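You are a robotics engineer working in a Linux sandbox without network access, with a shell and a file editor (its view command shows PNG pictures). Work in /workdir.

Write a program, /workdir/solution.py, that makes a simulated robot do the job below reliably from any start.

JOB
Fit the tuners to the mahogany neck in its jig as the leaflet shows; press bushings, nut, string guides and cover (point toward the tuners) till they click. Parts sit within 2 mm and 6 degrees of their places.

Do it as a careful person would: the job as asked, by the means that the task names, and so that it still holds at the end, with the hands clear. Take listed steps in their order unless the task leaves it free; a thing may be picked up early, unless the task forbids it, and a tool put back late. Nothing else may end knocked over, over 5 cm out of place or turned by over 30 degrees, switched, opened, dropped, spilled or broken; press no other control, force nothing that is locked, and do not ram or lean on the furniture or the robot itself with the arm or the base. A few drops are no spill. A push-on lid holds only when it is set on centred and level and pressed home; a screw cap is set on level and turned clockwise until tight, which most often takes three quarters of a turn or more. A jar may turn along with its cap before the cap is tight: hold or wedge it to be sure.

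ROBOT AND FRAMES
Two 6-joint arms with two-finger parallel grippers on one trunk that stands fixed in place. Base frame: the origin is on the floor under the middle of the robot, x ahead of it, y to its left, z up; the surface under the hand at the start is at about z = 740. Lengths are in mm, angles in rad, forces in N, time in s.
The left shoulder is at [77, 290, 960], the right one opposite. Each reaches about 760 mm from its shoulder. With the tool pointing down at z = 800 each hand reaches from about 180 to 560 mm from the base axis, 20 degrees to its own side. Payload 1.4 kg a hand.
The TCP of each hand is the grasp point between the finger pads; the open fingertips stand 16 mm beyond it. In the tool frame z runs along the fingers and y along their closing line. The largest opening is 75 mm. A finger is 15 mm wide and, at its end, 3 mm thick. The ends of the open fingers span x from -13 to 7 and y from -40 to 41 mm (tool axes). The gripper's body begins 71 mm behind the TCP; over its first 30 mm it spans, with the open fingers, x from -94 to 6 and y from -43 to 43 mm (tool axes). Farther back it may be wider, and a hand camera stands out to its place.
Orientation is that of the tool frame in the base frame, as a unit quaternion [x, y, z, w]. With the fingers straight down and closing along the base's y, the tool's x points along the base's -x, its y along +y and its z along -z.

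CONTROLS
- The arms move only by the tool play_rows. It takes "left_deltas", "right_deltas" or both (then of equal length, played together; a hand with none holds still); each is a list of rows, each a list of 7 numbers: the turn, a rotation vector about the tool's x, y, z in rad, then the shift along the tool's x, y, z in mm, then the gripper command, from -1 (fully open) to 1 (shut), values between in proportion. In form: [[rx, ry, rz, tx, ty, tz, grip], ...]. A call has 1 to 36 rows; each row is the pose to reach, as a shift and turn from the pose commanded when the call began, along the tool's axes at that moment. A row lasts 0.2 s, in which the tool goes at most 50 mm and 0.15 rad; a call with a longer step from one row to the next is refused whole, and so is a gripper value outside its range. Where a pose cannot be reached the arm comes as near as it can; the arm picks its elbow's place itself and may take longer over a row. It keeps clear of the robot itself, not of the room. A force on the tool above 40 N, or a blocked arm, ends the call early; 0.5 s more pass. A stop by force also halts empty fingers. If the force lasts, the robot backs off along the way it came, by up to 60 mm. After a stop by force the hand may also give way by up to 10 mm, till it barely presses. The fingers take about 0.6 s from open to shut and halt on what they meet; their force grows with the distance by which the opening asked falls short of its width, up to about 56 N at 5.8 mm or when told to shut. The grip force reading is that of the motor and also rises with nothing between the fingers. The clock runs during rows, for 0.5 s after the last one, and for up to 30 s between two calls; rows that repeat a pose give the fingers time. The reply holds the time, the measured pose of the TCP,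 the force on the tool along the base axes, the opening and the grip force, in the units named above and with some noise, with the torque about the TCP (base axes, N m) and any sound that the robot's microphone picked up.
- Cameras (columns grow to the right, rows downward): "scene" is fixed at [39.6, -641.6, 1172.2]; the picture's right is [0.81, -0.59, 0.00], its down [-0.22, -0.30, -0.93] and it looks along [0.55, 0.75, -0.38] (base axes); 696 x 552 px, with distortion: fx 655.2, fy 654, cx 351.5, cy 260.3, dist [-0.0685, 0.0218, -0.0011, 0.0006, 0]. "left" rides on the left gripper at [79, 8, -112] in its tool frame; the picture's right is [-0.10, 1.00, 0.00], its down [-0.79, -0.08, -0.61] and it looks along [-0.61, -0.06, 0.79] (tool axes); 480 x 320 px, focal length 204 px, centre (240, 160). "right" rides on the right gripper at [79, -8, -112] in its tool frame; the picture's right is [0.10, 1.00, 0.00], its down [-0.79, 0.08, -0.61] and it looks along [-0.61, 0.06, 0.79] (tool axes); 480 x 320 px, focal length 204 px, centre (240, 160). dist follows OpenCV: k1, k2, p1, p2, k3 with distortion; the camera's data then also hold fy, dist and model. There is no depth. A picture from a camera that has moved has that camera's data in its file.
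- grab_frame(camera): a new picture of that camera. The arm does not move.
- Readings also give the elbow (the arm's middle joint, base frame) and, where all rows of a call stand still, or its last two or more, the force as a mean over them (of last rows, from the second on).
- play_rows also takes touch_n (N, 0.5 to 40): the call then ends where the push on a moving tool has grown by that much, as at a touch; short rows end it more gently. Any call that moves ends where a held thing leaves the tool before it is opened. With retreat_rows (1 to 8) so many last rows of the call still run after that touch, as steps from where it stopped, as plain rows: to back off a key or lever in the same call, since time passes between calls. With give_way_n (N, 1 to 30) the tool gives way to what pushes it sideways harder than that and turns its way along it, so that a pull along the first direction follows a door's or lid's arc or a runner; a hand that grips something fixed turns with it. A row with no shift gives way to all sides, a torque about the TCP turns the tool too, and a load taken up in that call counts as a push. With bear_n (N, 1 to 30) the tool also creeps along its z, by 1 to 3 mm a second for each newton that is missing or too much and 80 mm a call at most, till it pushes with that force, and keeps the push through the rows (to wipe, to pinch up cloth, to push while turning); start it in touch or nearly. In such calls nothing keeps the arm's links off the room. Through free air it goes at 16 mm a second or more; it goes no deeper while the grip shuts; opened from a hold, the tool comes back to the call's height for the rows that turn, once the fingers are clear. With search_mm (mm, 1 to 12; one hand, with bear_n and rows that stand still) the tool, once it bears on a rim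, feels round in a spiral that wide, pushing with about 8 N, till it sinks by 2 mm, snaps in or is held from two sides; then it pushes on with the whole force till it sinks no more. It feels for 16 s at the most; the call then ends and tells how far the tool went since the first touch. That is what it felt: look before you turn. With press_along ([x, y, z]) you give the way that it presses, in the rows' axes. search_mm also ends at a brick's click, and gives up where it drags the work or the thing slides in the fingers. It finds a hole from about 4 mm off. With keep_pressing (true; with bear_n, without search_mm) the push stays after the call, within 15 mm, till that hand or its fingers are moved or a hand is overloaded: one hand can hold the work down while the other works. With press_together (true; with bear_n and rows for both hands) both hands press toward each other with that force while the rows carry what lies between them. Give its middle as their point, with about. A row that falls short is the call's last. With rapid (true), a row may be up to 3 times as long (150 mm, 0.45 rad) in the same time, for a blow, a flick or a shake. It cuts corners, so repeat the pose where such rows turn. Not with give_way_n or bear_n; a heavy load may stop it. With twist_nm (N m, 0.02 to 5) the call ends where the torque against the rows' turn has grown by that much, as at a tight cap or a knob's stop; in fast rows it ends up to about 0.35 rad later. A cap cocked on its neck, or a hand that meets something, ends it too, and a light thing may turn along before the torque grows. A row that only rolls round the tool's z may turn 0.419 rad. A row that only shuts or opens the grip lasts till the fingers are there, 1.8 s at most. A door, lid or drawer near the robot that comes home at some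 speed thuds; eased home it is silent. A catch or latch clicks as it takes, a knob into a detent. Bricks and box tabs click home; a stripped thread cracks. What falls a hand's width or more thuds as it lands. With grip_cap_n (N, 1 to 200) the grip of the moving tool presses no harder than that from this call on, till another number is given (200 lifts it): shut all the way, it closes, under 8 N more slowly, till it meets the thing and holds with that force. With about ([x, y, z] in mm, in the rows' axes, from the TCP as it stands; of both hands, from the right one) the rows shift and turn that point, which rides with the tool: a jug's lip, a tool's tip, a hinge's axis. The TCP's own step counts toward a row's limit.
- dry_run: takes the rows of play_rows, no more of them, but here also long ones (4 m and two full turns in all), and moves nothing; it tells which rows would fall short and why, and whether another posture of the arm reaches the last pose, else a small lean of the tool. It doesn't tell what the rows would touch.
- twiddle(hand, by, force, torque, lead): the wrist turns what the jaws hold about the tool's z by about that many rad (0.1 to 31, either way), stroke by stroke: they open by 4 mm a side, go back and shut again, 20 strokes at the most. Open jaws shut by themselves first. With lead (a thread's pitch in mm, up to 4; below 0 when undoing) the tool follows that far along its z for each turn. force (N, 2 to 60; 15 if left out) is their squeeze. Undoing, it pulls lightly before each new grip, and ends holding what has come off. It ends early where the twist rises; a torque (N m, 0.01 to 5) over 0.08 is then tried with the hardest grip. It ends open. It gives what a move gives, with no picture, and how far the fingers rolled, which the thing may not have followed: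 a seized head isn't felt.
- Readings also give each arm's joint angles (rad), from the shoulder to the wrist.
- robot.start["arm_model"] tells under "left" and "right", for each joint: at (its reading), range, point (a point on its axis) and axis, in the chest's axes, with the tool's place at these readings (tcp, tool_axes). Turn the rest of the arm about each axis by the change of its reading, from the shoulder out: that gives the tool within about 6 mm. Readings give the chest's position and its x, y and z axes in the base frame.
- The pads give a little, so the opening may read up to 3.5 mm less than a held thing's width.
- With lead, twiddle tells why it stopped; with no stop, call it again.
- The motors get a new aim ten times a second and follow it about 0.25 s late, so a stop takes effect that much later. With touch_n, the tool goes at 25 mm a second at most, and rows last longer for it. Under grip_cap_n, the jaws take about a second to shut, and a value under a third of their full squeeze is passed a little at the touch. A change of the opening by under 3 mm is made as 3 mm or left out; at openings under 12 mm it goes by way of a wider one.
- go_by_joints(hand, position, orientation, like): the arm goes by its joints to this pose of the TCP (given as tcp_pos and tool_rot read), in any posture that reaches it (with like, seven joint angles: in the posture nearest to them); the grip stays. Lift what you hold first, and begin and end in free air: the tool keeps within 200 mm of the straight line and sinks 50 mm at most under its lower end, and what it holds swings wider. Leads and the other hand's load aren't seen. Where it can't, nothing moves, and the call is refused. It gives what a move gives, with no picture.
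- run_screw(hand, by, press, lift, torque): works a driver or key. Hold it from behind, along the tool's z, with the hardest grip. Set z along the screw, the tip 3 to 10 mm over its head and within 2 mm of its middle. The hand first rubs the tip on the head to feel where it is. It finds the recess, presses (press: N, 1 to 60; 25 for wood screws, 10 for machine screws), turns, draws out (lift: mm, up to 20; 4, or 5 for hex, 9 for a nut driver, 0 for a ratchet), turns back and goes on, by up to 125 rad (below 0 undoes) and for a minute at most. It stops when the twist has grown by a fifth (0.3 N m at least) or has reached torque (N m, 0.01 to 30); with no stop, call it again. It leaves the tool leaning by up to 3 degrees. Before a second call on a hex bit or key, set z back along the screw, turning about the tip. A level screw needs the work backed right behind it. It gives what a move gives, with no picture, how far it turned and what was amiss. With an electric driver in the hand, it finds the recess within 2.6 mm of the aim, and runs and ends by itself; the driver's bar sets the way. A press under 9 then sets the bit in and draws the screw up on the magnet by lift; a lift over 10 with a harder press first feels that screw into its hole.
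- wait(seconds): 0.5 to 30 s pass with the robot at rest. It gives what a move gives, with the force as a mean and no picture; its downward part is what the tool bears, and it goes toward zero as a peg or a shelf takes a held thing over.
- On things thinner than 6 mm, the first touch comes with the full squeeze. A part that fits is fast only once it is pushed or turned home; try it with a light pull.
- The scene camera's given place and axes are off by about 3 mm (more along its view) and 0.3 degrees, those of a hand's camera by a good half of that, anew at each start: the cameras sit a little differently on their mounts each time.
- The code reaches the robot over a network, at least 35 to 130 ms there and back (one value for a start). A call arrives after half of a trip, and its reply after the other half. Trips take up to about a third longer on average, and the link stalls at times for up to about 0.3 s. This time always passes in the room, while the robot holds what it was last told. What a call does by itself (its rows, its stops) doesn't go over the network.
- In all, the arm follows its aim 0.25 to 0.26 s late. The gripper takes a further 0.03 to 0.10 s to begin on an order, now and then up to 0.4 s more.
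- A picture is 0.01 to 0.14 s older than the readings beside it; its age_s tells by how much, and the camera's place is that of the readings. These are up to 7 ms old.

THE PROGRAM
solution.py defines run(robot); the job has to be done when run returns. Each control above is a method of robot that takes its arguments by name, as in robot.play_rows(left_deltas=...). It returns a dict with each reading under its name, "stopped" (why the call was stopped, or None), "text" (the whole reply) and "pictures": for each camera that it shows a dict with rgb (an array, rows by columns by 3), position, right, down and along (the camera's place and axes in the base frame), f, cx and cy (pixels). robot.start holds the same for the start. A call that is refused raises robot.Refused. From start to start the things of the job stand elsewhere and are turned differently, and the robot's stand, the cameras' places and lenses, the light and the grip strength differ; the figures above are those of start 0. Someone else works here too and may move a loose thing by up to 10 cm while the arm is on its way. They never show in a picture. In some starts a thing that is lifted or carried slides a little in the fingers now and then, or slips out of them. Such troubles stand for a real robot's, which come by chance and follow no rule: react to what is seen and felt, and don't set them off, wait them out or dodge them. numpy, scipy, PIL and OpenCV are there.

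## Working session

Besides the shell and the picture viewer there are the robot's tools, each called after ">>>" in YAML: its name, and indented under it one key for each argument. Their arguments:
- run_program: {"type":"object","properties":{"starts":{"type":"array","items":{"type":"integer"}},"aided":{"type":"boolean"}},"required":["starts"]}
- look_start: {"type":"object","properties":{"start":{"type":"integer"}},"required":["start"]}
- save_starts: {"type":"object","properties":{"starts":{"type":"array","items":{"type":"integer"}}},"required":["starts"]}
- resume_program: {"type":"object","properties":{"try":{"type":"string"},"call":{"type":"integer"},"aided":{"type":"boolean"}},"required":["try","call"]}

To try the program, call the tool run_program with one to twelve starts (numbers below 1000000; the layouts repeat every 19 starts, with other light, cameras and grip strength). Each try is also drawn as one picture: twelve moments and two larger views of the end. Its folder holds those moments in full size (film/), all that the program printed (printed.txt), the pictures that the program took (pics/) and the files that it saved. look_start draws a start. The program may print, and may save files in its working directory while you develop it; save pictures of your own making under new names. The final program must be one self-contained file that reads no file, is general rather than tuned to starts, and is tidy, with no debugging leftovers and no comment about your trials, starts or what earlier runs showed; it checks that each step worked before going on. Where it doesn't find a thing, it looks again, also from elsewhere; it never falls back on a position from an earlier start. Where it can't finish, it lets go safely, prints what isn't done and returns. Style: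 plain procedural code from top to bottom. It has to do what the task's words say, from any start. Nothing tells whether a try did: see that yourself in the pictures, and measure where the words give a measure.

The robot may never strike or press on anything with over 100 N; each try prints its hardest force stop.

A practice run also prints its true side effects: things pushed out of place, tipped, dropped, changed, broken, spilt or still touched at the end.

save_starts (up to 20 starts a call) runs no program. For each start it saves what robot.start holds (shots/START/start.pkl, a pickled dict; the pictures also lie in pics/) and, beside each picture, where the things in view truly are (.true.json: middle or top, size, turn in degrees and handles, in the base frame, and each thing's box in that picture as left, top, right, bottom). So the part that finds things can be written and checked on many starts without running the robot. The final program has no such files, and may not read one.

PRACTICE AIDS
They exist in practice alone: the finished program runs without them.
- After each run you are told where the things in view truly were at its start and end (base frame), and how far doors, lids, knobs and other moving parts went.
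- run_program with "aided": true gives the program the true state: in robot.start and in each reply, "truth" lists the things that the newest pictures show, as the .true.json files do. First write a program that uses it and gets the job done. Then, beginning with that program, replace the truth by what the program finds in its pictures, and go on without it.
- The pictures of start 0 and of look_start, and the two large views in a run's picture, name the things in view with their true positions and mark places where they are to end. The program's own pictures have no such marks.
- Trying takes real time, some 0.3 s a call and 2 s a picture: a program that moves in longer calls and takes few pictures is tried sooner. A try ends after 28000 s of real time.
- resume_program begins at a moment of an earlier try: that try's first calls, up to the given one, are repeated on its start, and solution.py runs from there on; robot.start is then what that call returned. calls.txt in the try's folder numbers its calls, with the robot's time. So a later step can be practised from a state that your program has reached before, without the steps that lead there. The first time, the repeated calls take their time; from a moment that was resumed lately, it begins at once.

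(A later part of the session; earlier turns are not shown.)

```bash
cd /workdir && cat src/e_motion.py src/z_run.py
```

```text
# ---------------------------------------------------------------- moving the arms

STIFFNESS = np.array([80, 80, 80, 10, 10, 10]) * 1e3  # of the joints, in N mm a rad
PRELOAD = 5.0  # the force with which the tool stays on a part between two pushes
MOST_STRAIN = 0.183  # in rad; an arm whose big joints are wound up farther counts as blocked
WINDUP_LIMITS = np.array([0.015, 0.015, 0.015, 0.04, 0.04, 0.04])
TRUNK = np.array([(0, 0, 829), (148, 425, 27)])  # the middle and the half sizes of the shelf, in the base frame
# Balls that enclose the gripper: centre, radius, and the share of the opening by which each moves outward.
GRIPPER_BALLS = np.array([(87, 0, -126, 25, 0), (-21, 11, -71, 45, 0), (-52, 0, -150, 42, 0), (-101, 29, -50, 5, 0),
                          (0, 0, 3, 21, 0.5), (-15, -8, -35, 41, 0.5), (-82, 13, -67, 26, 0.5),
                          (6, 9, -17, 17, 0.5), (6, 14, -29, 17, 0.5), (6, 19, -41, 17, 0.5), (6, 23, -55, 17, 0.5)])
PARKED = {"left": pose(pointing_down(0.6), (250, 500, 930)), "right": pose(pointing_down(-0.6), (250, -520, 930))}


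def other(hand):
    return HANDS[hand == "left"]


def reach_cost(hand, tools):
    """How awkward these tool poses are for the arm; infinite where it can't take them."""
    angles = joint_angles(hand, shifted(tools, S.origin))
    offsets = S.state[ARM_STATE[hand]][:6]
    room = np.minimum(angles - offsets - LOWER, UPPER - angles + offsets).min(-1)
    stretch = 5 * np.maximum(1.55 - angles[..., 2], 0) ** 2 + 60 * np.maximum(0.65 - angles[..., 2], 0)
    return np.where((room > 0.06) & (angles[..., 2] > 0.45), stretch + 12 * np.maximum(0.3 - room, 0) ** 2, np.inf)


def body_cost(hand, tools, openings=25.0, margin=0.0):
    """A penalty for poses that, by the arm's readings, bring the gripper near the shelf in front of the robot's shoulders."""
    centres = GRIPPER_BALLS[:, :3] + np.reshape(openings, (-1, 1, 1)) * GRIPPER_BALLS[:, 4:] * Y
    points = apply(shifted(tools, S.origin), np.concatenate([centres, centres * [1, -1, 1]], 1))
    near = points[..., 0].min(-1) < TRUNK[1, 0] + 80
    if near.any():
        probe = pose(pointing_down(), tools[near][:, :3, 3].mean(0))
        points = points + (reading_for(hand, probe) - shifted(probe, S.origin))[:3] @ [0, 0, -70, 1]
    beyond = abs(points - TRUNK[0]) - TRUNK[1]
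    room = (length(np.maximum(beyond, 0)) + np.minimum(beyond.max(-1), 0) - np.tile(GRIPPER_BALLS[:, 3], 2)).min(-1) - margin
    return np.where(room > 0, (np.maximum(17 - room, 0) / 6) ** 2, np.inf)


def with_lag(hand, reading, angles, lag):
    """The command that lies ahead of a reading by these joint angles, and by those that bear the load."""
    axes, points, frame = joint_axes(hand, angles)
    strain = np.cross(axes, reading[:3, 3] - points)[:, 2] * S.arm[hand].load / STIFFNESS
    return joint_axes(hand, angles + lag + strain)[2] @ inverse(frame) @ reading


def relax(hand):
    """Takes the arm's command to be just what it reads."""
    arm = S.arm[hand]
    arm.lag, arm.windup, arm.command = np.zeros(6), np.zeros(6), arm.reading


def command_of(hand):
    """The command that rows have to start from, so that it can't creep far ahead of a tool that is held back."""
    arm = S.arm[hand]
    expected = with_lag(hand, arm.reading, arm.angles, arm.lag + arm.windup)
    if arm.load or arm.command is None:
        arm.command = expected
    surplus = twist_between(expected, arm.command)
    return twisted(expected, surplus * (1 - 9 / max(length(surplus * [100, 100, 100, 1, 1, 1]), 9)))


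def rows_for(hand, start, commands):
    steps = inverse(start) @ np.array(commands)
    turns = turn_of(steps)
    for before, vector in zip(turns, turns[1:]):
        if length(vector - before) > np.pi:
            vector -= 2 * np.pi * unit(vector)
    return np.c_[turns, steps[:, :3, 3], np.full(len(steps), S.arm[hand].grip)].tolist()


def play(hand, rows, **options):
    """Plays rows, and notices when a part leaves the fingers."""
    steps = np.vstack([np.r_[np.zeros(6), rows[0][6]], rows])
    splits = np.maximum(length(np.diff(steps[:, :3], axis=0)) / 0.14, length(np.diff(steps[:, 3:6], axis=0)) / 45).astype(int) + 1
    rows = np.vstack([np.linspace(before, row, count + 1)[1:] for before, row, count in zip(steps, steps[1:], splits)])[:36]
    reply = call("play_rows", **{hand + "_deltas": rows.tolist()}, **options)
    take_readings(reply)
    if S.arm[hand].angles[2] < 0.9:  # a stretched arm goes on swinging for a while
        take_readings(call("wait", seconds=1.0))
    if reply["stopped"]:
        relax(hand)
    elif "out of reach" in reply["text"] or S.arm[hand].command is None:
        S.arm[hand].command = None
    else:
        S.arm[hand].command = S.arm[hand].command @ pose(turn(rows[-1, :3]), rows[-1, 3:6])
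    for each in HANDS:
        check_grip(each)
    return reply


def falls_short(hand, rows):
    return "fall short" in call("dry_run", **{hand + "_deltas": rows})["text"]


def check_grip(hand):
    arm = S.arm[hand]
    if arm.held and not max(arm.held.width - 4.5, 2.5) < arm.width < arm.held.width + 2.5:
        note("lost", width=arm.width, at=tool_pose(hand)[:3, 3])
        kind, arm.held, arm.load = arm.held.kind, None, 0.0
        S.missed_at = None if kind == "neck" else tool_pose(hand)[:3, 3]
        raise Setback(f"the {kind} isn't in the fingers as it should be")


def friction_band(angles):
    """How far each joint trails its command while it turns; the shoulder's friction grows with its load."""
    spread = UPPER_ARM * np.sin(angles[1]) + FOREARM * np.sin(angles[1] + angles[2] - ELBOW_BEND)
    return np.array([0.004, 0.004 + 2.4e-5 * spread, 0.0085, 0.0065, 0.006, 0.005])


def follow(hand, readings, **options):
    """Leads the arm through these readings, allowing for the friction in its joints.

    arm.lag tells where each joint's command stands in the band within which the joint sticks,
    and arm.windup how far it has gone beyond that while the tool was held up.
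    """
    arm = S.arm[hand]
    path = joint_angles(hand, np.array([arm.reading, *readings]))
    path = np.where(np.isnan(path), arm.angles, path)
    start, commands = command_of(hand), []
    for reading, before, angles in zip(readings, path, path[1:]):
        pull = np.clip(abs(angles - before) / 0.001 - 0.3, 0, 1)
        arm.lag = arm.lag + pull * (np.sign(angles - before) * friction_band(angles) - arm.lag)
        commands.append(with_lag(hand, reading, angles, arm.lag))
    arm.windup = np.zeros(6)
    return play(hand, rows_for(hand, start, commands), **options)


def jacobian(hand, point):
    """The twist about a point of the tool that each joint makes."""
    arm = S.arm[hand]
    axes, points, _ = joint_axes(hand, arm.angles)
    lever = (arm.reading @ np.r_[point, 1])[:3] - points
    return np.c_[axes, np.cross(axes, lever)].T


def nudge(hand, tool, point, stiffness, pace=3.0):
    """A small move that brings a point of the tool to its place, at the cost of a slight turn.

    Turning a joint backward is unsure, so joints that would have to are left out where others can do the job.
    """
    arm, now = S.arm[hand], tool_pose(hand)
    miss = twist_between(now @ pose(position=point), tool @ pose(position=point))
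    weights = np.r_[stiffness, 1, 1, 1]
    slopes, band = jacobian(hand, point) * weights[:, None], friction_band(arm.angles)
    best = (np.inf, None)
    for used in np.ndindex((2,) * 6):
        active = slopes * used
        step = np.linalg.solve(active.T @ active + 400 * np.eye(6), active.T @ (weights * miss))
        doubt = (0.14 * abs(np.sign(step) * band - arm.lag) + 0.0003) * used
        cost = np.sum((weights * miss - active @ step) ** 2) + np.sum((slopes * doubt) ** 2) + 400 * step @ step
        best = min(best, (cost, step), key=lambda option: option[0])
    step, start, angles = best[1], arm.reading, arm.angles
    edge = np.where(step != 0, np.sign(step) * band, arm.lag)
    lag = arm.lag + 0.8 * (edge - arm.lag)
    count, kept = int(length(miss[3:]) / pace) + 1, np.clip(arm.windup, -WINDUP_LIMITS, WINDUP_LIMITS) * (miss[5] < 0.5)
    commands = [with_lag(hand, start, angles, lag + kept + step * (k + 1) / count) for k in range(count)]
    reply = play(hand, rows_for(hand, command_of(hand), commands))
    moved = arm.angles - angles
    note("nudge", ask=(step * 1e3).round().astype(int).tolist(), got=(moved * 1e3).round().astype(int).tolist(), surplus=twist_between(with_lag(hand, arm.reading, arm.angles, edge), arm.reading if arm.command is None else arm.command))
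    if not reply["stopped"]:
        ahead = lag + step - moved
        arm.lag = np.where((moved * step > 0) & (abs(moved) > 0.0015), edge, np.clip(ahead, -band, band))
        held_up = slopes[5] @ (moved - step) > min(1.0, -0.6 * miss[5]) and miss[5] < -0.5
        arm.windup = (kept + ahead - arm.lag) * held_up
    return reply


def press(hand, point, peaks):
    """Pushes straight down through a point of the tool and eases off again, harder each time, until something clicks.

    Each joint is wound up by just the torque that it has to bear, so that the soft wrist doesn't fold.
    """
    arm = S.arm[hand]
    start, angles, strain = arm.reading, arm.angles, -jacobian(hand, point)[5] / STIFFNESS
    command = command_of(hand)
    peaks = np.unique(np.minimum(peaks, MOST_STRAIN / abs(strain[:3]).max()))
    swells = [PRELOAD + (peak - PRELOAD) * np.sin(np.linspace(0, np.pi, 30)) for peak in peaks]
    for forces in [np.linspace(0, PRELOAD, 8), *swells]:
        commands = [with_lag(hand, start, angles, arm.lag + force * strain) for force in forces]
        rows = rows_for(hand, command, commands)
        if falls_short(hand, rows):
            break
        stopped = play(hand, rows)["stopped"]
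        command = arm.reading if stopped else commands[-1]
        note("press", force=forces.max(), read=arm.force, moved=twist_between(start @ pose(position=point), arm.reading @ pose(position=point)))
        if S.clicks > 0 or stopped:
            break
    play(hand, rows_for(hand, command, straight(command, start, 10)))
    arm.lag, arm.windup = np.zeros(6), np.zeros(6)


def bear(hand, load):
    """Winds the joints up to carry this weight."""
    arm = S.arm[hand]
    before = with_lag(hand, arm.reading, arm.angles, arm.lag)
    arm.load, arm.command = load, None
    play(hand, rows_for(hand, before, straight(before, with_lag(hand, arm.reading, arm.angles, arm.lag), 3)))


def straight(start, end, pace):
    twist = twist_between(start, end)
    count = int(max(length(twist[3:]) / pace, length(twist[:3]) / min(0.1, pace / 100))) + 1
    return [twisted(start, twist * k / count) for k in range(1, count + 1)]


def glide(hand, tool, pace=20.0, **options):
    """Moves the tool straight to a pose, at so many mm a row."""
    readings = straight(S.arm[hand].reading, reading_for(hand, tool), pace)
    for first in range(0, len(readings), 36):
        reply = follow(hand, readings[first:first + 36], **options)
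        if reply["stopped"]:
            break
    return reply


def miss_of(hand, tool, point=12 * Z):
    """How far a point of the tool is from where it would be in this pose."""
    return (tool @ np.r_[point, 1] - tool_pose(hand) @ np.r_[point, 1])[:3]


def settle(hand, tool, across, along, tries, point=12 * Z, pace=3.0, lever=0.0):
    """Nudges the tool until its point is so near its place, sideways and in height; a swing counts as at this lever."""
    def is_near():
        miss = miss_of(hand, tool, point)
        note("settle", miss=miss, across=across, q3=S.arm[hand].angles[2], swing=twist_between(tool_pose(hand), tool)[2] / DEG)
        return np.hypot(length(miss[:2]), lever * twist_between(tool_pose(hand), tool)[2]) < across and abs(miss[2]) < along

    for _ in range(tries):
        if is_near() or nudge(hand, tool, point, [70, 70, max(70, 2 * lever)], pace)["stopped"]:
            break
    return is_near()


def clear_height():
    """The height at which the tool, with what it holds, passes over all that is on the bench."""
    kinds = [arm.held.kind for arm in S.arm.values() if arm.held]
    return 895.0 if "neck" in kinds else 838.0 if kinds and not kinds[0].endswith("tuner") else 850.0


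def rise(hand):
    """Lifts the tool, drawing it toward the shoulder where the arm is too short."""
    tool = tool_pose(hand)
    if tool[2, 3] < clear_height() - 8:
        glide(hand, above(hand, tool, clear_height()))


def above(hand, tool, height):
    """The nearest pose at this height over a tool pose that the arm can take, clear of the robot's body."""
    inward = unit((np.array([60, 300 * SIDE[hand], 0]) - S.origin - tool[:3, 3]) * [1, 1, 0])
    lifted = shifted(tool, Z * max(height - tool[2, 3], 0))
    changes = np.array([(lean, back, 0) for back in (0, 10, 25, 50) for lean in (0, 0.1, 0.2, 0.35)] + [(0, 0, ahead) for ahead in (15, 30, 50)])
    options = np.array([twisted(lifted, np.r_[np.cross(Z, inward) * lean, inward * back + ahead * X]) for lean, back, ahead in changes])
    ways = np.array([[twisted(tool, share * twist_between(tool, option)) for share in (0.25, 0.5, 0.75, 1)] for option in options])
    crowding = np.minimum(body_cost(hand, ways, S.arm[hand].width), 30).mean(1)
    return options[np.argmin(np.minimum(reach_cost(hand, options), 50) + 0.5 * crowding + changes @ [3, 0.08, 0.02])]


def sweep(hand, tool, pace=30.0):
    """Swings the arm through free air by its joints, never lower than on a straight line."""
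    arm, goal = S.arm[hand], reading_for(hand, tool)
    start, end = arm.angles, joint_angles(hand, goal)
    if np.isnan(end).any():
        raise Setback(f"a place is out of the {hand} arm's reach")
    shares = np.linspace(0, 1, 41)
    path = np.array([joint_axes(hand, start + share * (end - start))[2] for share in shares])
    misfit = twist_between(path[0], arm.reading), twist_between(path[-1], goal)
    path = np.array([twisted(step, (1 - share) * misfit[0] + share * misfit[1]) for step, share in zip(path, shares)])
    path[:, 2, 3] = np.maximum(path[:, 2, 3], np.linspace(path[0, 2, 3], path[-1, 2, 3], 41))
    effort = np.maximum(length(np.diff(path[:, :3, 3], axis=0)) / pace, length(turn_of(inverse(path[:-1]) @ path[1:])) / (pace / 260))
    effort = np.r_[0, np.cumsum(effort + 1e-9)]
    count = int(effort[-1]) + 1
    places = np.interp(np.arange(1, count + 1) * effort[-1] / count, effort, np.arange(41))
    readings = [twisted(path[k], (place - k) * twist_between(path[k], path[k + 1]))
                for place, k in zip(places, np.minimum(places.astype(int), 39))]
    for first in range(0, count, 24):
        if follow(hand, readings[first:first + 24])["stopped"]:
            raise Setback(f"the {hand} arm was stopped on its way")
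    arm.command = None


def park(hand):
    if length(S.arm[hand].reading[:3, 3] - PARKED[hand][:3, 3]) > 60 and not S.arm[hand].held:
        rise(hand)
        sweep(hand, shifted(PARKED[hand], -S.origin))


def travel(hand, tool, slack=15.0):
    """Takes the tool up, across and down to within so much of a pose, with the other arm out of the way."""
    park(other(hand))
    S.active = hand
    rise(hand)
    sweep(hand, above(hand, tool, clear_height()))
    for _ in range(2):
        if length(miss_of(hand, tool)) > 5 and glide(hand, tool)["stopped"]:
            raise Setback(f"the {hand} hand was stopped")
    if length(miss_of(hand, tool)) > slack:
        raise Setback(f"the {hand} hand didn't get to its place")


def can_reach(hand, tools):
    """Asks the robot whether the arm gets through these poses without meeting the robot's body, and notes if it doesn't."""
    arm, top = S.arm[hand], above(hand, tools[0], clear_height())
    readings = [reading_for(hand, tool) for tool in (top, *straight(top, tools[0], 25), *tools[1:])]
    end = joint_angles(hand, readings[0])
    if not np.isnan(end).any():
        park(other(hand))
        way = np.array([joint_axes(hand, angles)[2] for angles in np.linspace(arm.angles, end, 6)[1:-1]])
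        way[:, 2, 3] = np.maximum(way[:, 2, 3], np.linspace(arm.reading[2, 3], readings[0][2, 3], 6)[1:-1])
        if not falls_short(hand, rows_for(hand, command_of(hand), [*way, *readings])):
            return True
    arm.refused.append(tools[-1])
    return False


def set_fingers(hand, width, **options):
    """Opens or shuts the fingers to a width; 0 shuts them with force."""
    S.arm[hand].grip = float(np.clip(1 - width / 37.5, -1, 1))
    return play(hand, [[0, 0, 0, 0, 0, 0, S.arm[hand].grip]] * 2, **options)


def viewpoint(hand, target, distance, yaw=None, steepness=18 * DEG):
    """A tool pose from which the camera sees the target from this far, well ahead of the fingers."""
    outward = target + S.origin - [60, 300 * SIDE[hand], 0]
    wanted = np.arctan2(outward[1], outward[0]) if yaw is None else yaw
    options, costs = [], []
    for swing in np.arange(-90, 91, 15) * DEG:
        for pitch in np.arange(-20, 41, 10) * DEG:
            rotation = pointing_down(wanted + swing, pitch)
            sight = rotation @ [-np.sin(steepness), 0, np.cos(steepness)]
            options.append(pose(rotation, target - distance * sight - rotation @ S.arm[hand].mount[:3, 3]))
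            costs.append(abs(swing) + 2 * abs(pitch))
    options = np.array(options)
    options[:, 2, 3] = np.maximum(options[:, 2, 3], 825)
    nearness = np.maximum(170 - (options @ S.arm[hand].mount)[:, 0, 3] - S.origin[0], 0) / 20
    costs = costs + reach_cost(hand, options) + body_cost(hand, options, S.arm[hand].width, 10) + nearness
    return options[np.argmin(costs)], np.min(costs)


# ---------------------------------------------------------------- the job

def lay_down(hand):
    """Lowers whatever is between the fingers until it touches, and lets go of it."""
    arm = S.arm[hand]
    arm.held, arm.load = None, 0.0
    glide(hand, shifted(tool_pose(hand), (TABLE + 12 - tool_pose(hand)[2, 3]) * Z), 5, touch_n=12)
    set_fingers(hand, arm.width + 25)


def free_hands():
    """Leaves both hands open and up, setting down what they still hold."""
    for hand, arm in S.arm.items():
        if arm.held and arm.held.kind == "neck":
            put_neck_down()
        elif arm.held:
            rise(hand)
            set_aside(hand)
        if arm.load:
            bear(hand, 0.0)
        if arm.grip > 0.9 and arm.width > 20:
            lay_down(hand)
        elif arm.grip > 0.6:
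            set_fingers(hand, 22)
        rise(hand)


def see_jig():
    """Finds the jig again, which may have been dragged a little; what stands in it has gone along."""
    before = S.body["jig"]
    for _ in range(3):
        known = S.body["jig"]
        disturb("jig", [0, 0, 0.02, 6, 6, 0], 240 * Y, ["neck"] if neck_is_on_posts() else [])
        views = overview(apply(known, np.outer([-50, 30, 490], Y))[:, :2], 250, 30.0)
        if neck_is_on_posts() and sum(view.neck_matches for view in views) < 60:
            seat = inverse(S.body["neck"]) @ S.body["jig"]
            see_neck()
            if abs(S.body["neck"][2, 3] - NECK_LEVEL) < 2:
                S.body["jig"] = S.body["neck"] @ seat
        note("jig", moved=twist_between(known, S.body["jig"]))
        if length(twist_between(known, S.body["jig"])[3:]) < 3:
            break
    for part in S.parts:
        if part.fitted or part.lodged:
            part.frame = S.body["jig"] @ inverse(before) @ part.frame


def accomplish(task, step, *details):
    """Takes a step of the job, and takes it afresh after each setback."""
    outer = S.setbacks
    for S.setbacks in range(14):
        try:
            free_hands()
            if S.setbacks and S.neck_known:
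                see_jig()
            if S.missed_at is not None:
                spot, S.missed_at = S.missed_at, None
                search_round(spot)
            step(*details)
            S.setbacks = outer
            for arm in S.arm.values():
                arm.refused = []
            return
        except (Setback, S.robot.Refused) as trouble:
            print(f"{task}: {trouble}")
            note("setback", trouble=str(trouble))
    raise Defeat


def check_neck():
    """Sets the neck straight again if the pressing has shifted it."""
    see_neck()
    note("final", off=list(neck_offsets(neck_goal())))
    if not neck_is_down(1.8):
        mount_neck()


def withdraw():
    """Takes the hands away from the work; what can't be set down in good order is lowered until it touches."""
    for hand, arm in S.arm.items():
        try:
            free_hands()
        except (Setback, S.robot.Refused):
            pass
        try:
            if arm.held:
                lay_down(hand)
            park(hand)
        except (Setback, S.robot.Refused) as trouble:
            print(f"The {hand} hand stays where it is: {trouble}")


# The steps in the leaflet's order: name, function, and the function's arguments.
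STEPS = [("finding the things", survey), ("the tuners", seat_tuners), ("the neck", mount_neck),
         *((f"bushing {k + 1}", fit_part, "bushing", (x, y, 8.1)) for k, (x, y) in enumerate(POSTS)),
         ("the nut", fit_part, "nut", (0, 103.55, 20.3)), ("the cover", fit_part, "cover", (0, 74, 7.9)),
         *((f"string guide {k + 1}", fit_part, "guide", (x, y, 7.6)) for k, (x, y) in enumerate(GUIDE_HOLES)),
         ("the last check of the neck", check_neck)]


def run(robot):
    begin(robot)
    work()


def work():
    try:
        for step in STEPS[S.done:]:
            accomplish(*step)
            S.done += 1
            checkpoint(step[0])
        print("All parts are fitted.")
    except Defeat:
        print("Not done:", ", ".join(step[0] for step in STEPS[S.done:]))
    withdraw()
```

```bash
cd /workdir && python build.py /tmp/sol_test.py; ls runs | tail -12; cat t43.py; cat sb.sh; cat mk.py
```

```text
unused top: set()
undefined: set()
2723 lines
066_start11
067_start11
068_start11
069_start10
069_start11
069_start12
069_start13
069_start14
069_start16
069_start18
069_start4
069_start9
from lib import *
for r in sorted(glob.glob('runs/06[049]_*')):
    r=r[5:];L=open(f'runs/{r}/log.txt').read().split('\n');out=[]
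    import re
    sl=[(int(l.split()[0]),l) for l in L if ' slide ' in l]
    if not sl: continue
    groups=[]
    for k in range(0,len(sl),3):
        n,l=sl[k+2] if k+2<len(sl) else sl[-1];m=re.search(r'landed=(\S+) off=\[([^\]]*)\]',l);o=[float(x) for x in m[2].split()]
        nxt=sl[k+3][0] if k+3<len(sl) else 1e9
        out.append('(%s|%.1f %.1f %.1f)'%(m[1][:3],*o))
        if nxt-n>25:
            after=[l for l in L if l and n<int(l.split()[0])<min(nxt,n+110) and re.search('measure|snap|setback',l)]
            out.append('=>'+','.join('M'+re.search(r' t(\d+)',l)[1] if 'measure' in l else 'snap' if 'snap' in l else 'SB' for l in after[:4]))
    print(r[:3],r[9:],' '.join(out if len(out)<9 else out[:3]+['..%d..'%len(out)]+out[-4:]))
#!/bin/bash
# sb.sh RUN lo hi : condensed log
awk -v a=$2 -v b=$3 '$1>=a && $1<=b' runs/$1/log.txt | grep -v ' nudge \| settle \| press force\| carried \| jig moved\| seated ' | sed -e 's/np.float64//g; s/  */ /g; s/\[ /[/g; s/ \]/]/g; s/views\?=//; s/part=//; s/change=/ch=/; s/ slid=False.*//; s/move=hand=//; s/trouble=//' | cut -c1-${4:-150}
# mk.py CHECKPOINT|- 'body' : writes an experiment as solution.py
import sys,textwrap
ck=sys.argv[1];body=sys.stdin.read()
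open('/workdir/solution.py','w').write('''import os;os.environ['OMP_NUM_THREADS']='1';os.environ['OPENBLAS_NUM_THREADS']='1'
import sys;sys.path.insert(0,'/workdir')
from lib import *
from rec import Tape,DevStop
def run(robot):
    robot=Tape(robot);t0=time.time()
    try:
        %s
%s
    except (Setback,DevStop) as e: print('STOP',repr(e))
    finally: savelog();print(robot.n,'%%.0fs'%%(time.time()-t0))
'''%("begin(robot)" if ck=='-' else "restore(robot,'/workdir/runs/%s.pkl')"%ck,textwrap.indent(body,' '*8)))
```

```bash
cd /workdir && python t43.py | cut -c1-260; ./sb.sh 069_start12 1613 1900 170 | head -70
```

```text
060 2 (2.7|-0.2 -0.0 0.8) =>M1,snap,SB,M8
060 3 (2.5|1.5 -2.0 2.4) (2.8|2.9 -1.5 2.0) (2.6|0.7 -2.4 1.6) (2.5|1.7 -2.1 1.9) (3.5|0.2 -0.1 1.6) =>M2,snap,M1,snap
060 6 (0.8|1.1 -1.2 0.1) =>M2,snap,M1,snap
060 8 (2.1|1.5 -1.8 2.0) (2.5|0.5 -0.9 1.9) (2.5|1.6 -1.9 1.8) ..19.. (1.7|0.8 -1.4 1.3) (1.6|2.4 -1.9 1.1) (1.8|0.6 0.5 -0.0) =>M1,snap
064 0 (3.1|1.0 -2.2 2.5) (3.7|1.2 -1.3 2.9) (4.6|1.8 -1.8 2.6) =>M4,snap
064 1 (3.2|2.1 0.6 0.9) =>M6,snap
064 17 (1.9|0.7 -0.8 0.2) =>M8,snap
064 2 (2.9|-0.2 -0.7 2.0) (2.1|0.1 -1.1 1.8) (1.9|-0.6 -0.4 2.0) ..17.. (2.8|0.1 -1.4 2.5) (2.7|-1.1 -1.3 2.3) (2.6|-2.0 1.7 1.2) =>M0,snap,SB
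064 4 (2.2|1.0 -2.1 1.7) (2.0|1.6 -2.5 2.2) (2.6|1.0 -1.9 1.4) =>M0,snap
064 5 (3.0|0.3 0.8 -0.2) =>M1,snap
064 7 (2.7|0.4 0.9 1.2) =>M3,snap,M1,snap
069 10 (0.3|0.4 -0.8 -0.3) =>M4,snap
069 11 (3.2|2.3 -2.1 2.7) (1.2|0.4 1.4 -0.2) =>M3,snap
069 12 (3.8|1.9 -1.8 3.4) (3.1|0.8 -2.0 1.6) =>M6,M25,M30,SB
069 14 (3.2|1.1 -0.1 2.9) (2.3|-0.2 -2.3 1.7) (2.7|-0.7 -0.1 2.1) ..21.. (2.6|3.7 -0.9 2.0) (2.2|3.1 -2.8 1.7) (3.5|0.9 1.3 1.5) =>M3,snap,M1,snap
069 16 (2.8|-0.5 -2.9 1.7) (4.8|1.2 -2.1 1.7) =>M9,snap
069 18 (2.8|0.0 -0.6 1.7) (3.4|2.6 -2.4 2.4) (3.3|1.4 -1.4 2.8) ..10.. (3.4|2.0 -2.1 2.5) (2.7|2.0 -1.9 2.4) (3.6|0.1 -0.3 2.0) =>M7,snap
069 4 (1.1|0.8 -1.2 0.9) (2.5|-0.3 -0.7 0.8) =>M2,snap,M1,snap
069 9 (2.7|3.0 -3.0 1.3) =>M0,snap,SB,M11
1613 checkpoint name=bushing 6
1623 inspect m170/74,m66/39 <nut [-118.5 427.2 752.4] t92 c0.92 e0.57> found=<nut [-113.2 425.9 751.7] t90 c1.02 e0.68>
1623 slots lead=-0.25
1625 plan left width=43.00 direct=False cost=14.49
1631 before m152/128 <nut [-113.1 415.8 751.7] t90 c0.97 e0.73> ch=[-0.3 0. -0.1 -0.9 -0.6 0.]
1646 shut miss=[-0.4 0.2 -0.6 0.2 -0.3 1.6] width=41.60
1654 held m70/22 <nut [-130.5 411.8 759.1] t12 c0.99 e0.56> ch=[-0.1 -0.1 0. -0.5 0.8 -0.8]
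1656 aside off=[-0.2 0.4 0.1 -0.3 -0.2 0.4] <nut [-130.5 408.9 749.5] t12 c0.00 e0.00>
1668 inspect m160/74,m57/32 <nut [-130.8 408.7 749.9] t12 c0.00 e1.00> found=<nut [-131.4 408.8 749.] t0 c1.18 e0.68>,<guide [-160.1 370.8 741.5] t73 c0.46 e0.38>
1668 slots lead=0.34
1670 plan left width=43.00 direct=True cost=3.09
1675 before m109/71 <nut [-131.7 408.8 749.] t0 c1.15 e0.62> ch=[-0.3 -0.2 0.3 -0.3 -0. 0.]
1679 shut miss=[-0. -0. -0.1 0.4 0.1 -1.] width=41.80
1686 held m66/13 <nut [-0.3 106.2 804.] t1 c0.76 e0.61> ch=[-1.3 0. -0. 0. -0.7 0.5]
1692 slide landed=3.85 off=[1.9 -2.4 3.7] swing=[-0.5 0.5 -0.4]
1693 slide landed=3.85 off=[1.7 -1.9 3.6] swing=[-0.6 0.6 -0.2]
1694 slide landed=3.85 off=[1.9 -1.8 3.4] swing=[-0.7 0.7 0.]
1699 slide landed=3.19 off=[1.2 -2.4 3.3] swing=[-0.2 0.8 0.2]
1700 slide landed=3.19 off=[0.8 -2.1 2.] swing=[-1.2 0.8 -0.1]
1701 slide landed=3.19 off=[0.8 -2. 1.6] swing=[-1.2 0.8 -0.1]
1717 measure m59/46,m66/15 <nut [0.9 107.8 791.4] t6 c0.05 e0.44> off=[5.6 -1.1 1.2 0.5 1.6 0.7]
1717 pressplan hand=left cost=0.28 yaw=340 pitch=30
1726 touch <nut [0.9 107.8 791.4] t6 c0.00 e1.00> miss=[-0.2 -0.1 -2.]
1739 pressplan hand=left cost=1.09 yaw=300 pitch=35
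1748 touch <nut [0.9 107.8 791.4] t6 c0.00 e1.00> miss=[-0.3 0.1 -1.9]
1771 measure m68/27,m105/105 <nut [1.2 104.1 792.9] t25 c0.04 e0.48> off=[-24.7 0.6 0.1 1.1 -2.1 2.1]
1791 measure m66/28,m108/108,m99/15,m169/41 <nut [1.1 104. 793.] t30 c0.11 e0.43> off=[-30.1 0.1 -0.1 1.1 -2.3 2.2]
1791 setback the nut doesn't sit in its place
1805 plan left width=43.00 direct=True cost=9.07
1809 before m84/26 <nut [0.7 103.9 793.] t30 c0.53 e0.40> ch=[-0.4 0.1 -0.1 -0.8 -0.3 0.]
1825 shut miss=[-0.1 0.9 -0.3 -0.6 0.5 -4.] width=42.80
1829 >> play_rows heard: pop
1834 held m19/0 <nut [-132. 410.4 772.9] t2 c0.92 e0.45> ch=[1. 0.5 -0.1 -0.4 0.6 0.3]
1838 aside off=[1.1 0.2 0.1 -2. 3.3 21.9] <nut [-130. 408. 749.] t0 c0.00 e0.00>
1850 inspect m27/7,m3/3 <nut [-132. 411.3 770.9] t1 c0.00 e1.00> found=<nut [-137.7 414.8 756.1] t23 c0.72 e0.28>,<nut [-153.3 424.9 754.5] t105 c0.62 e0.38>
1850 slots lead=-0.01
1872 slots lead=-0.02
1874 plan left width=43.00 direct=False cost=24.12
1880 before m4/0 <nut [-135.1 415.9 764.8] t157 c-0.05 e0.26> ch=[0.1 0. 0.3 -0.9 2. 0.]
```

```bash
cd /workdir && awk '$1>=1117 && $1<=1400' runs/069_start13/log.txt | grep -v ' nudge \| press force' | sed -e 's/np.float64//g; s/  */ /g; s/\[ /[/g; s/ \]/]/g' | cut -c1-150 | head -90
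```

```text
1117 checkpoint name=bushing 4
1128 inspect views=m134/0,m153/31 part=<bushing [-166. 252. 740.2] t0 c0.56 e0.49> found=<bushing [-165.7 252.7 740.] t0 c0.78 e0.45>
1130 plan move=hand=left width=14.10 direct=True cost=3.43
1133 settle miss=[-0.4 -0.4 -5.2] across=2.50 q3=2.62 swing=-0.08
1134 settle miss=[0.9 -1.4 2.1] across=2.50 q3=2.62 swing=0.08
1134 settle miss=[0.9 -1.4 2.1] across=2.50 q3=2.62 swing=0.08
1135 before view=m103/2 part=<bushing [-164.7 252.2 740.1] t0 c0.30 e0.49> change=[-0.1 -0.1 0.1 1. -0.5 0.]
1135 settle miss=[1.8 -2.1 -4.3] across=1.50 q3=2.62 swing=0.14
1136 settle miss=[0.3 -1.6 0.6] across=1.50 q3=2.62 swing=0.01
1137 settle miss=[0.8 -1. 0.7] across=1.50 q3=2.62 swing=0.11
1137 settle miss=[0.8 -1. 0.7] across=1.50 q3=2.62 swing=0.11
1137 settle miss=[0.8 -1. -5.3] across=1.30 q3=2.62 swing=0.11
1138 settle miss=[1. 0.4 -0.5] across=1.30 q3=2.62 swing=0.22
1138 settle miss=[1. 0.4 -0.5] across=1.30 q3=2.62 swing=0.22
1138 settle miss=[1. 0.4 -4.5] across=1.70 q3=2.62 swing=0.22
1139 settle miss=[-0.1 -1.3 -1.9] across=1.70 q3=2.63 swing=-0.06
1140 settle miss=[-0.4 -0.1 -1.4] across=1.70 q3=2.63 swing=-0.06
1141 settle miss=[-0.5 0.2 -1.3] across=1.70 q3=2.63 swing=-0.00
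1141 settle miss=[-0.5 0.2 2.7] across=1.30 q3=2.63 swing=-0.00
1142 settle miss=[2.9 -1. 3.6] across=1.30 q3=2.62 swing=-0.14
1143 settle miss=[-0.2 0.2 -0.5] across=1.30 q3=2.62 swing=-0.10
1143 settle miss=[-0.2 0.2 -0.5] across=1.30 q3=2.62 swing=-0.10
1143 settle miss=[-0.2 0.2 -4.5] across=1.70 q3=2.62 swing=-0.10
1144 settle miss=[-4.8 1.9 -5.4] across=1.70 q3=2.63 swing=-0.06
1145 settle miss=[-4.8 1.8 -4.6] across=1.70 q3=2.63 swing=0.05
1146 settle miss=[-4.4 1.3 -3.9] across=1.70 q3=2.62 swing=-0.03
1146 settle miss=[-4.4 1.3 0.1] across=1.30 q3=2.62 swing=-0.03
1147 settle miss=[5.2 -1.4 4.] across=1.30 q3=2.62 swing=-0.03
1148 settle miss=[5.1 -2.1 3.9] across=1.30 q3=2.62 swing=-0.02
1149 settle miss=[0.3 -0.6 1.4] across=1.30 q3=2.62 swing=0.26
1149 settle miss=[0.3 -0.6 -2.6] across=1.70 q3=2.62 swing=0.26
1150 settle miss=[-4.4 0.8 -4.2] across=1.70 q3=2.63 swing=0.08
1151 settle miss=[-4. 1. -3.8] across=1.70 q3=2.63 swing=0.19
1152 settle miss=[-3.6 1.1 -3.9] across=1.70 q3=2.63 swing=-0.20
1153 >> play_rows heard: thud
1153 shut miss=[0.3 0.5 0.1 -2.4 0.7 -1.1] width=0.00
1153 lost width=0.00 at=[-172.1 252.3 758.3]
1153 setback trouble=the bushing isn't in the fingers as it should be
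1166 jig moved=[0. 0. -0. -0.4 -0.2 0.]
1186 recount views=m328/87,m283/184,m345/245,m411/191 found=<guide [-121.2 120.4 750.5] t73 c0.51 e0.28>,<guide [-68. 239.6 741.5] t73 c0.38 e0.22>
1196 measure views=m46/14,m95/53 part=<bushing [24.8 44.6 778.3] t5 c-0.66 e0.20> off=[5.4 0.1 0.6 2.5 1.3 -0.2]
1206 inspect views=m167/14,m116/2 part=<bushing [-176.4 -221.2 744.1] t63 c0.00 e1.00> found=<bushing [-176. -223.4 744.1] t63 c0.93 e0.42>
1208 plan move=hand=right width=14.10 direct=True cost=3.84
1211 settle miss=[0.5 -0.1 -5.] across=2.50 q3=2.08 swing=-0.10
1212 settle miss=[1.1 0.2 0.2] across=2.50 q3=2.09 swing=-0.16
1212 settle miss=[1.1 0.2 0.2] across=2.50 q3=2.09 swing=-0.16
1213 before view=m61/0 part=<bushing [-176.3 -223.7 744.1] t63 c0.83 e0.40> change=[0. 0. -0.3 -0.2 -0.2 -0.]
1213 settle miss=[1.1 -0.7 -6.7] across=1.50 q3=2.09 swing=-0.43
1214 settle miss=[0.4 0.1 0.9] across=1.50 q3=2.09 swing=-0.30
1214 settle miss=[0.4 0.1 0.9] across=1.50 q3=2.09 swing=-0.30
1214 settle miss=[0.4 0.1 -5.1] across=1.30 q3=2.09 swing=-0.30
1215 settle miss=[1. 1.3 0.7] across=1.30 q3=2.09 swing=-0.06
1216 settle miss=[0.5 0.9 0.8] across=1.30 q3=2.09 swing=-0.02
1216 settle miss=[0.5 0.9 0.8] across=1.30 q3=2.09 swing=-0.02
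1216 settle miss=[0.5 0.9 -3.2] across=1.70 q3=2.09 swing=-0.02
1217 settle miss=[0. 0.7 -1.9] across=1.70 q3=2.09 swing=0.06
1218 settle miss=[-0.3 0.4 -1.6] across=1.70 q3=2.08 swing=0.07
1219 settle miss=[-0.4 0.4 -1.6] across=1.70 q3=2.08 swing=0.07
1219 settle miss=[-0.4 0.4 2.4] across=1.30 q3=2.08 swing=0.07
1220 settle miss=[0.1 2.1 1.6] across=1.30 q3=2.08 swing=0.26
1221 settle miss=[0. 2. 0.3] across=1.30 q3=2.08 swing=0.35
1222 settle miss=[0.6 1.1 -0.5] across=1.30 q3=2.08 swing=0.40
1222 settle miss=[0.6 1.1 -4.5] across=1.70 q3=2.08 swing=0.40
1223 settle miss=[-0.6 -0.9 -1.8] across=1.70 q3=2.08 swing=0.13
1224 settle miss=[-0.8 -1. -1.7] across=1.70 q3=2.08 swing=0.04
1225 settle miss=[-0.6 -0.8 -1.6] across=1.70 q3=2.08 swing=-0.20
1225 settle miss=[-0.6 -0.8 2.4] across=1.30 q3=2.08 swing=-0.20
1226 settle miss=[-1.4 -1.5 0.6] across=1.30 q3=2.07 swing=-0.02
1227 settle miss=[-1.1 -1.1 0.6] across=1.30 q3=2.07 swing=-0.02
1228 settle miss=[0.3 0.2 0.4] across=1.30 q3=2.07 swing=0.52
1228 settle miss=[0.3 0.2 -3.6] across=1.70 q3=2.07 swing=0.52
1229 settle miss=[-1.8 -1.1 -1.9] across=1.70 q3=2.07 swing=0.33
1230 settle miss=[-2.2 -1.2 -1.8] across=1.70 q3=2.07 swing=0.32
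1231 settle miss=[-2.6 -1.5 -1.6] across=1.70 q3=2.07 swing=0.29
1232 shut miss=[-0.8 -0.3 -0. 1.5 0.1 1.2] width=13.30
1237 settle miss=[-1.4 -1.5 -7.8] across=2 q3=1.22 swing=0.02
1238 settle miss=[-0.9 -1.4 -3.] across=2 q3=1.22 swing=0.05
1239 settle miss=[0.9 0.9 3.3] across=2 q3=1.21 swing=0.16
1240 held view=m130/71 part=<bushing [20.8 42.1 797.3] t2 c0.61 e0.53> change=[-0.4 0.6 -0. 0. -0.1 -2.9] slid=True other=((0.2), (0.53))
1240 settle miss=[1.9 1.4 1.2] across=0.70 q3=1.21 swing=0.04
1241 settle miss=[-0.9 -0.5 -0.4] across=0.70 q3=1.20 swing=0.27
1242 settle miss=[-0.4 -1.3 -0.4] across=0.70 q3=1.20 swing=0.17
1243 settle miss=[-2.2 -1.1 -1.6] across=0.70 q3=1.21 swing=0.34
1244 settle miss=[-1.8 -1.6 -1.2] across=0.70 q3=1.21 swing=0.15
1244 settle miss=[-1.8 -1.6 -8.] across=0 q3=1.21 swing=0.15
1245 settle miss=[-3.5 -2.7 -2.8] across=0 q3=1.24 swing=0.17
1245 tap aim=[0.2 0.2 0.] over=[1.8 1.6 21.2] off=[3.5 2.7 16.]
1245 settle miss=[0. 0. -3.8] across=0 q3=1.24 swing=0.17
1246 settle miss=[0.1 0.2 -2.9] across=0 q3=1.24 swing=0.17
1246 sink z=15.09
```

```bash
cd /workdir && awk '$1>=1136 && $1<=1153' runs/069_start13/log.txt | grep ' nudge ' | sed -e 's/np.float64//g; s/  */ /g; s/\[ /[/g; s/ \]/]/g' | cut -c1-170; grep -n "LOWER\b.*=\|UPPER\b.*=" src/a_base.py; ls runs/069_start13 | head -30; sed -n 1138,1156p runs/069_start13/calls.txt | cut -c1-200; cat rec.py
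```

```text
1136 nudge ask=8,26,0,-31,8,5 got=7,30,0,-33,7,2 surplus=[0.2 0.4 -0. -0.4 -0.7 1.]
1137 nudge ask=7,0,0,-3,5,3 got=2,0,0,2,0,0 surplus=[0.2 0.1 0. 0.4 -1.7 1.6]
1138 nudge ask=3,28,0,-28,3,4 got=7,24,0,-23,4,3 surplus=[0. -0.1 0.2 1.2 -1.1 1.1]
1139 nudge ask=0,24,0,-25,4,4 got=2,18,4,-26,12,2 surplus=[-0.2 0.4 0.1 1.1 -2.3 -0.7]
1140 nudge ask=0,8,0,-7,-7,4 got=1,2,0,-3,-2,2 surplus=[-0.4 0.7 0.1 -1.1 -1.9 -2.9]
1141 nudge ask=-4,5,0,-2,-9,1 got=-5,0,0,-2,-5,0 surplus=[-0.5 1. -0.2 -2.1 -3.6 -4.]
1142 nudge ask=-3,-15,0,16,-5,0 got=-3,-7,-2,19,0,1 surplus=[-0.2 -0.4 -0. 2.5 -2.2 2.6]
1143 nudge ask=-4,-13,0,0,-8,-2 got=0,-14,0,0,-5,0 surplus=[-0.4 -0.4 0. 2.8 -2.3 2.6]
1144 nudge ask=-1,21,0,-17,-3,-2 got=-2,12,2,-30,-2,0 surplus=[0. 0.7 -0. -0.7 -0.9 -0.6]
1145 nudge ask=-1,13,0,11,0,-3 got=-4,2,0,-1,-7,-3 surplus=[0.6 1.8 0. -5.9 0.8 -5.]
1146 nudge ask=0,9,0,14,1,-2 got=2,1,-2,1,0,2 surplus=[0.7 3.1 -0.3 -10.4 1.4 -8.4]
1147 nudge ask=0,-12,0,31,0,-2 got=-2,-3,-4,51,0,-2 surplus=[0.3 1.4 -0.4 -4.7 -0.5 -3.]
1148 nudge ask=0,-7,0,-18,1,-3 got=-1,-2,2,-2,0,0 surplus=[-0. 0.1 -0.4 1.4 -2.3 0.9]
1149 nudge ask=4,-6,0,-18,4,0 got=3,-2,0,-21,2,-7 surplus=[-0.2 0.2 0.1 0.9 -1.3 1.3]
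1150 nudge ask=2,14,0,-13,2,6 got=4,6,4,-28,3,3 surplus=[0.3 0.9 -0.2 -1.2 -0. -0.4]
1151 nudge ask=3,9,0,12,2,3 got=3,1,0,0,4,2 surplus=[0.6 2. -0. -6.3 1.5 -4.4]
1152 nudge ask=0,8,0,12,0,4 got=4,2,0,4,5,5 surplus=[0.7 3.1 -0.2 -9.7 2.8 -7.8]
89:LOWER = np.array([-2.583, -1.536, 0.035, -1.536, 0.035, -2.059])
90:UPPER = np.array([3.019, 2.059, 3.054, 1.536, 3.107, 2.059])
calls.txt
ck_1040.pkl
ck_1117.pkl
ck_134.pkl
ck_1591.pkl
ck_179.pkl
ck_275.pkl
ck_325.pkl
ck_371.pkl
ck_498.pkl
ck_508.pkl
ck_689.pkl
ck_835.pkl
ck_86.pkl
ck_923.pkl
film
film.png
log.txt
notes.pkl
notes.pkls
pics
printed.txt
solution.py
1138 1388.3 s play_rows
1139 1389.3 s play_rows
1140 1390.1 s play_rows
1141 1391.0 s play_rows
1142 1392.0 s play_rows
1143 1392.7 s play_rows
1144 1393.7 s play_rows
1145 1394.8 s play_rows
1146 1396.0 s play_rows
1147 1396.8 s play_rows
1148 1397.7 s play_rows
1149 1398.7 s play_rows
1150 1399.4 s play_rows
1151 1400.6 s play_rows
1152 1401.5 s play_rows
1153 1402.7 s play_rows
1154 1403.8 s play_rows
1155 1405.4 s play_rows
1156 1405.5 s dry_run
# development: a stand-in for the robot that counts calls and keeps the truth
class DevStop(BaseException): pass
class Tape:
    def __init__(s,robot):
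        s.r=robot;s.start=robot.start;s.Refused=robot.Refused;s.n=0;s.made=0;s.limit=4500;s.truth=robot.start.get('truth')
    def __getattr__(s,name):
        f=getattr(s.r,name)
        def g(**k):
            s.n+=1;s.made+=1
            if s.made>s.limit: raise DevStop
            r=f(**k)
            if r.get('truth'): s.truth=r['truth']
            x=[l for l in r['text'].split('\n') if l and not l.startswith(('left_','right_','chest','time_s','left joints','right joints','head pan','truth','pictures'))]
            x=[l for l in x if not (l.startswith('stops so far'))]
            if name=='grab_frame': x=[l for l in x if 'heard' in l]
            if x and 'every row is in reach' not in x[0]:
                with open('log.txt','a') as o: print(s.n,'  >>',name,' | '.join(x)[:400],file=o)
            return r
        return g
```

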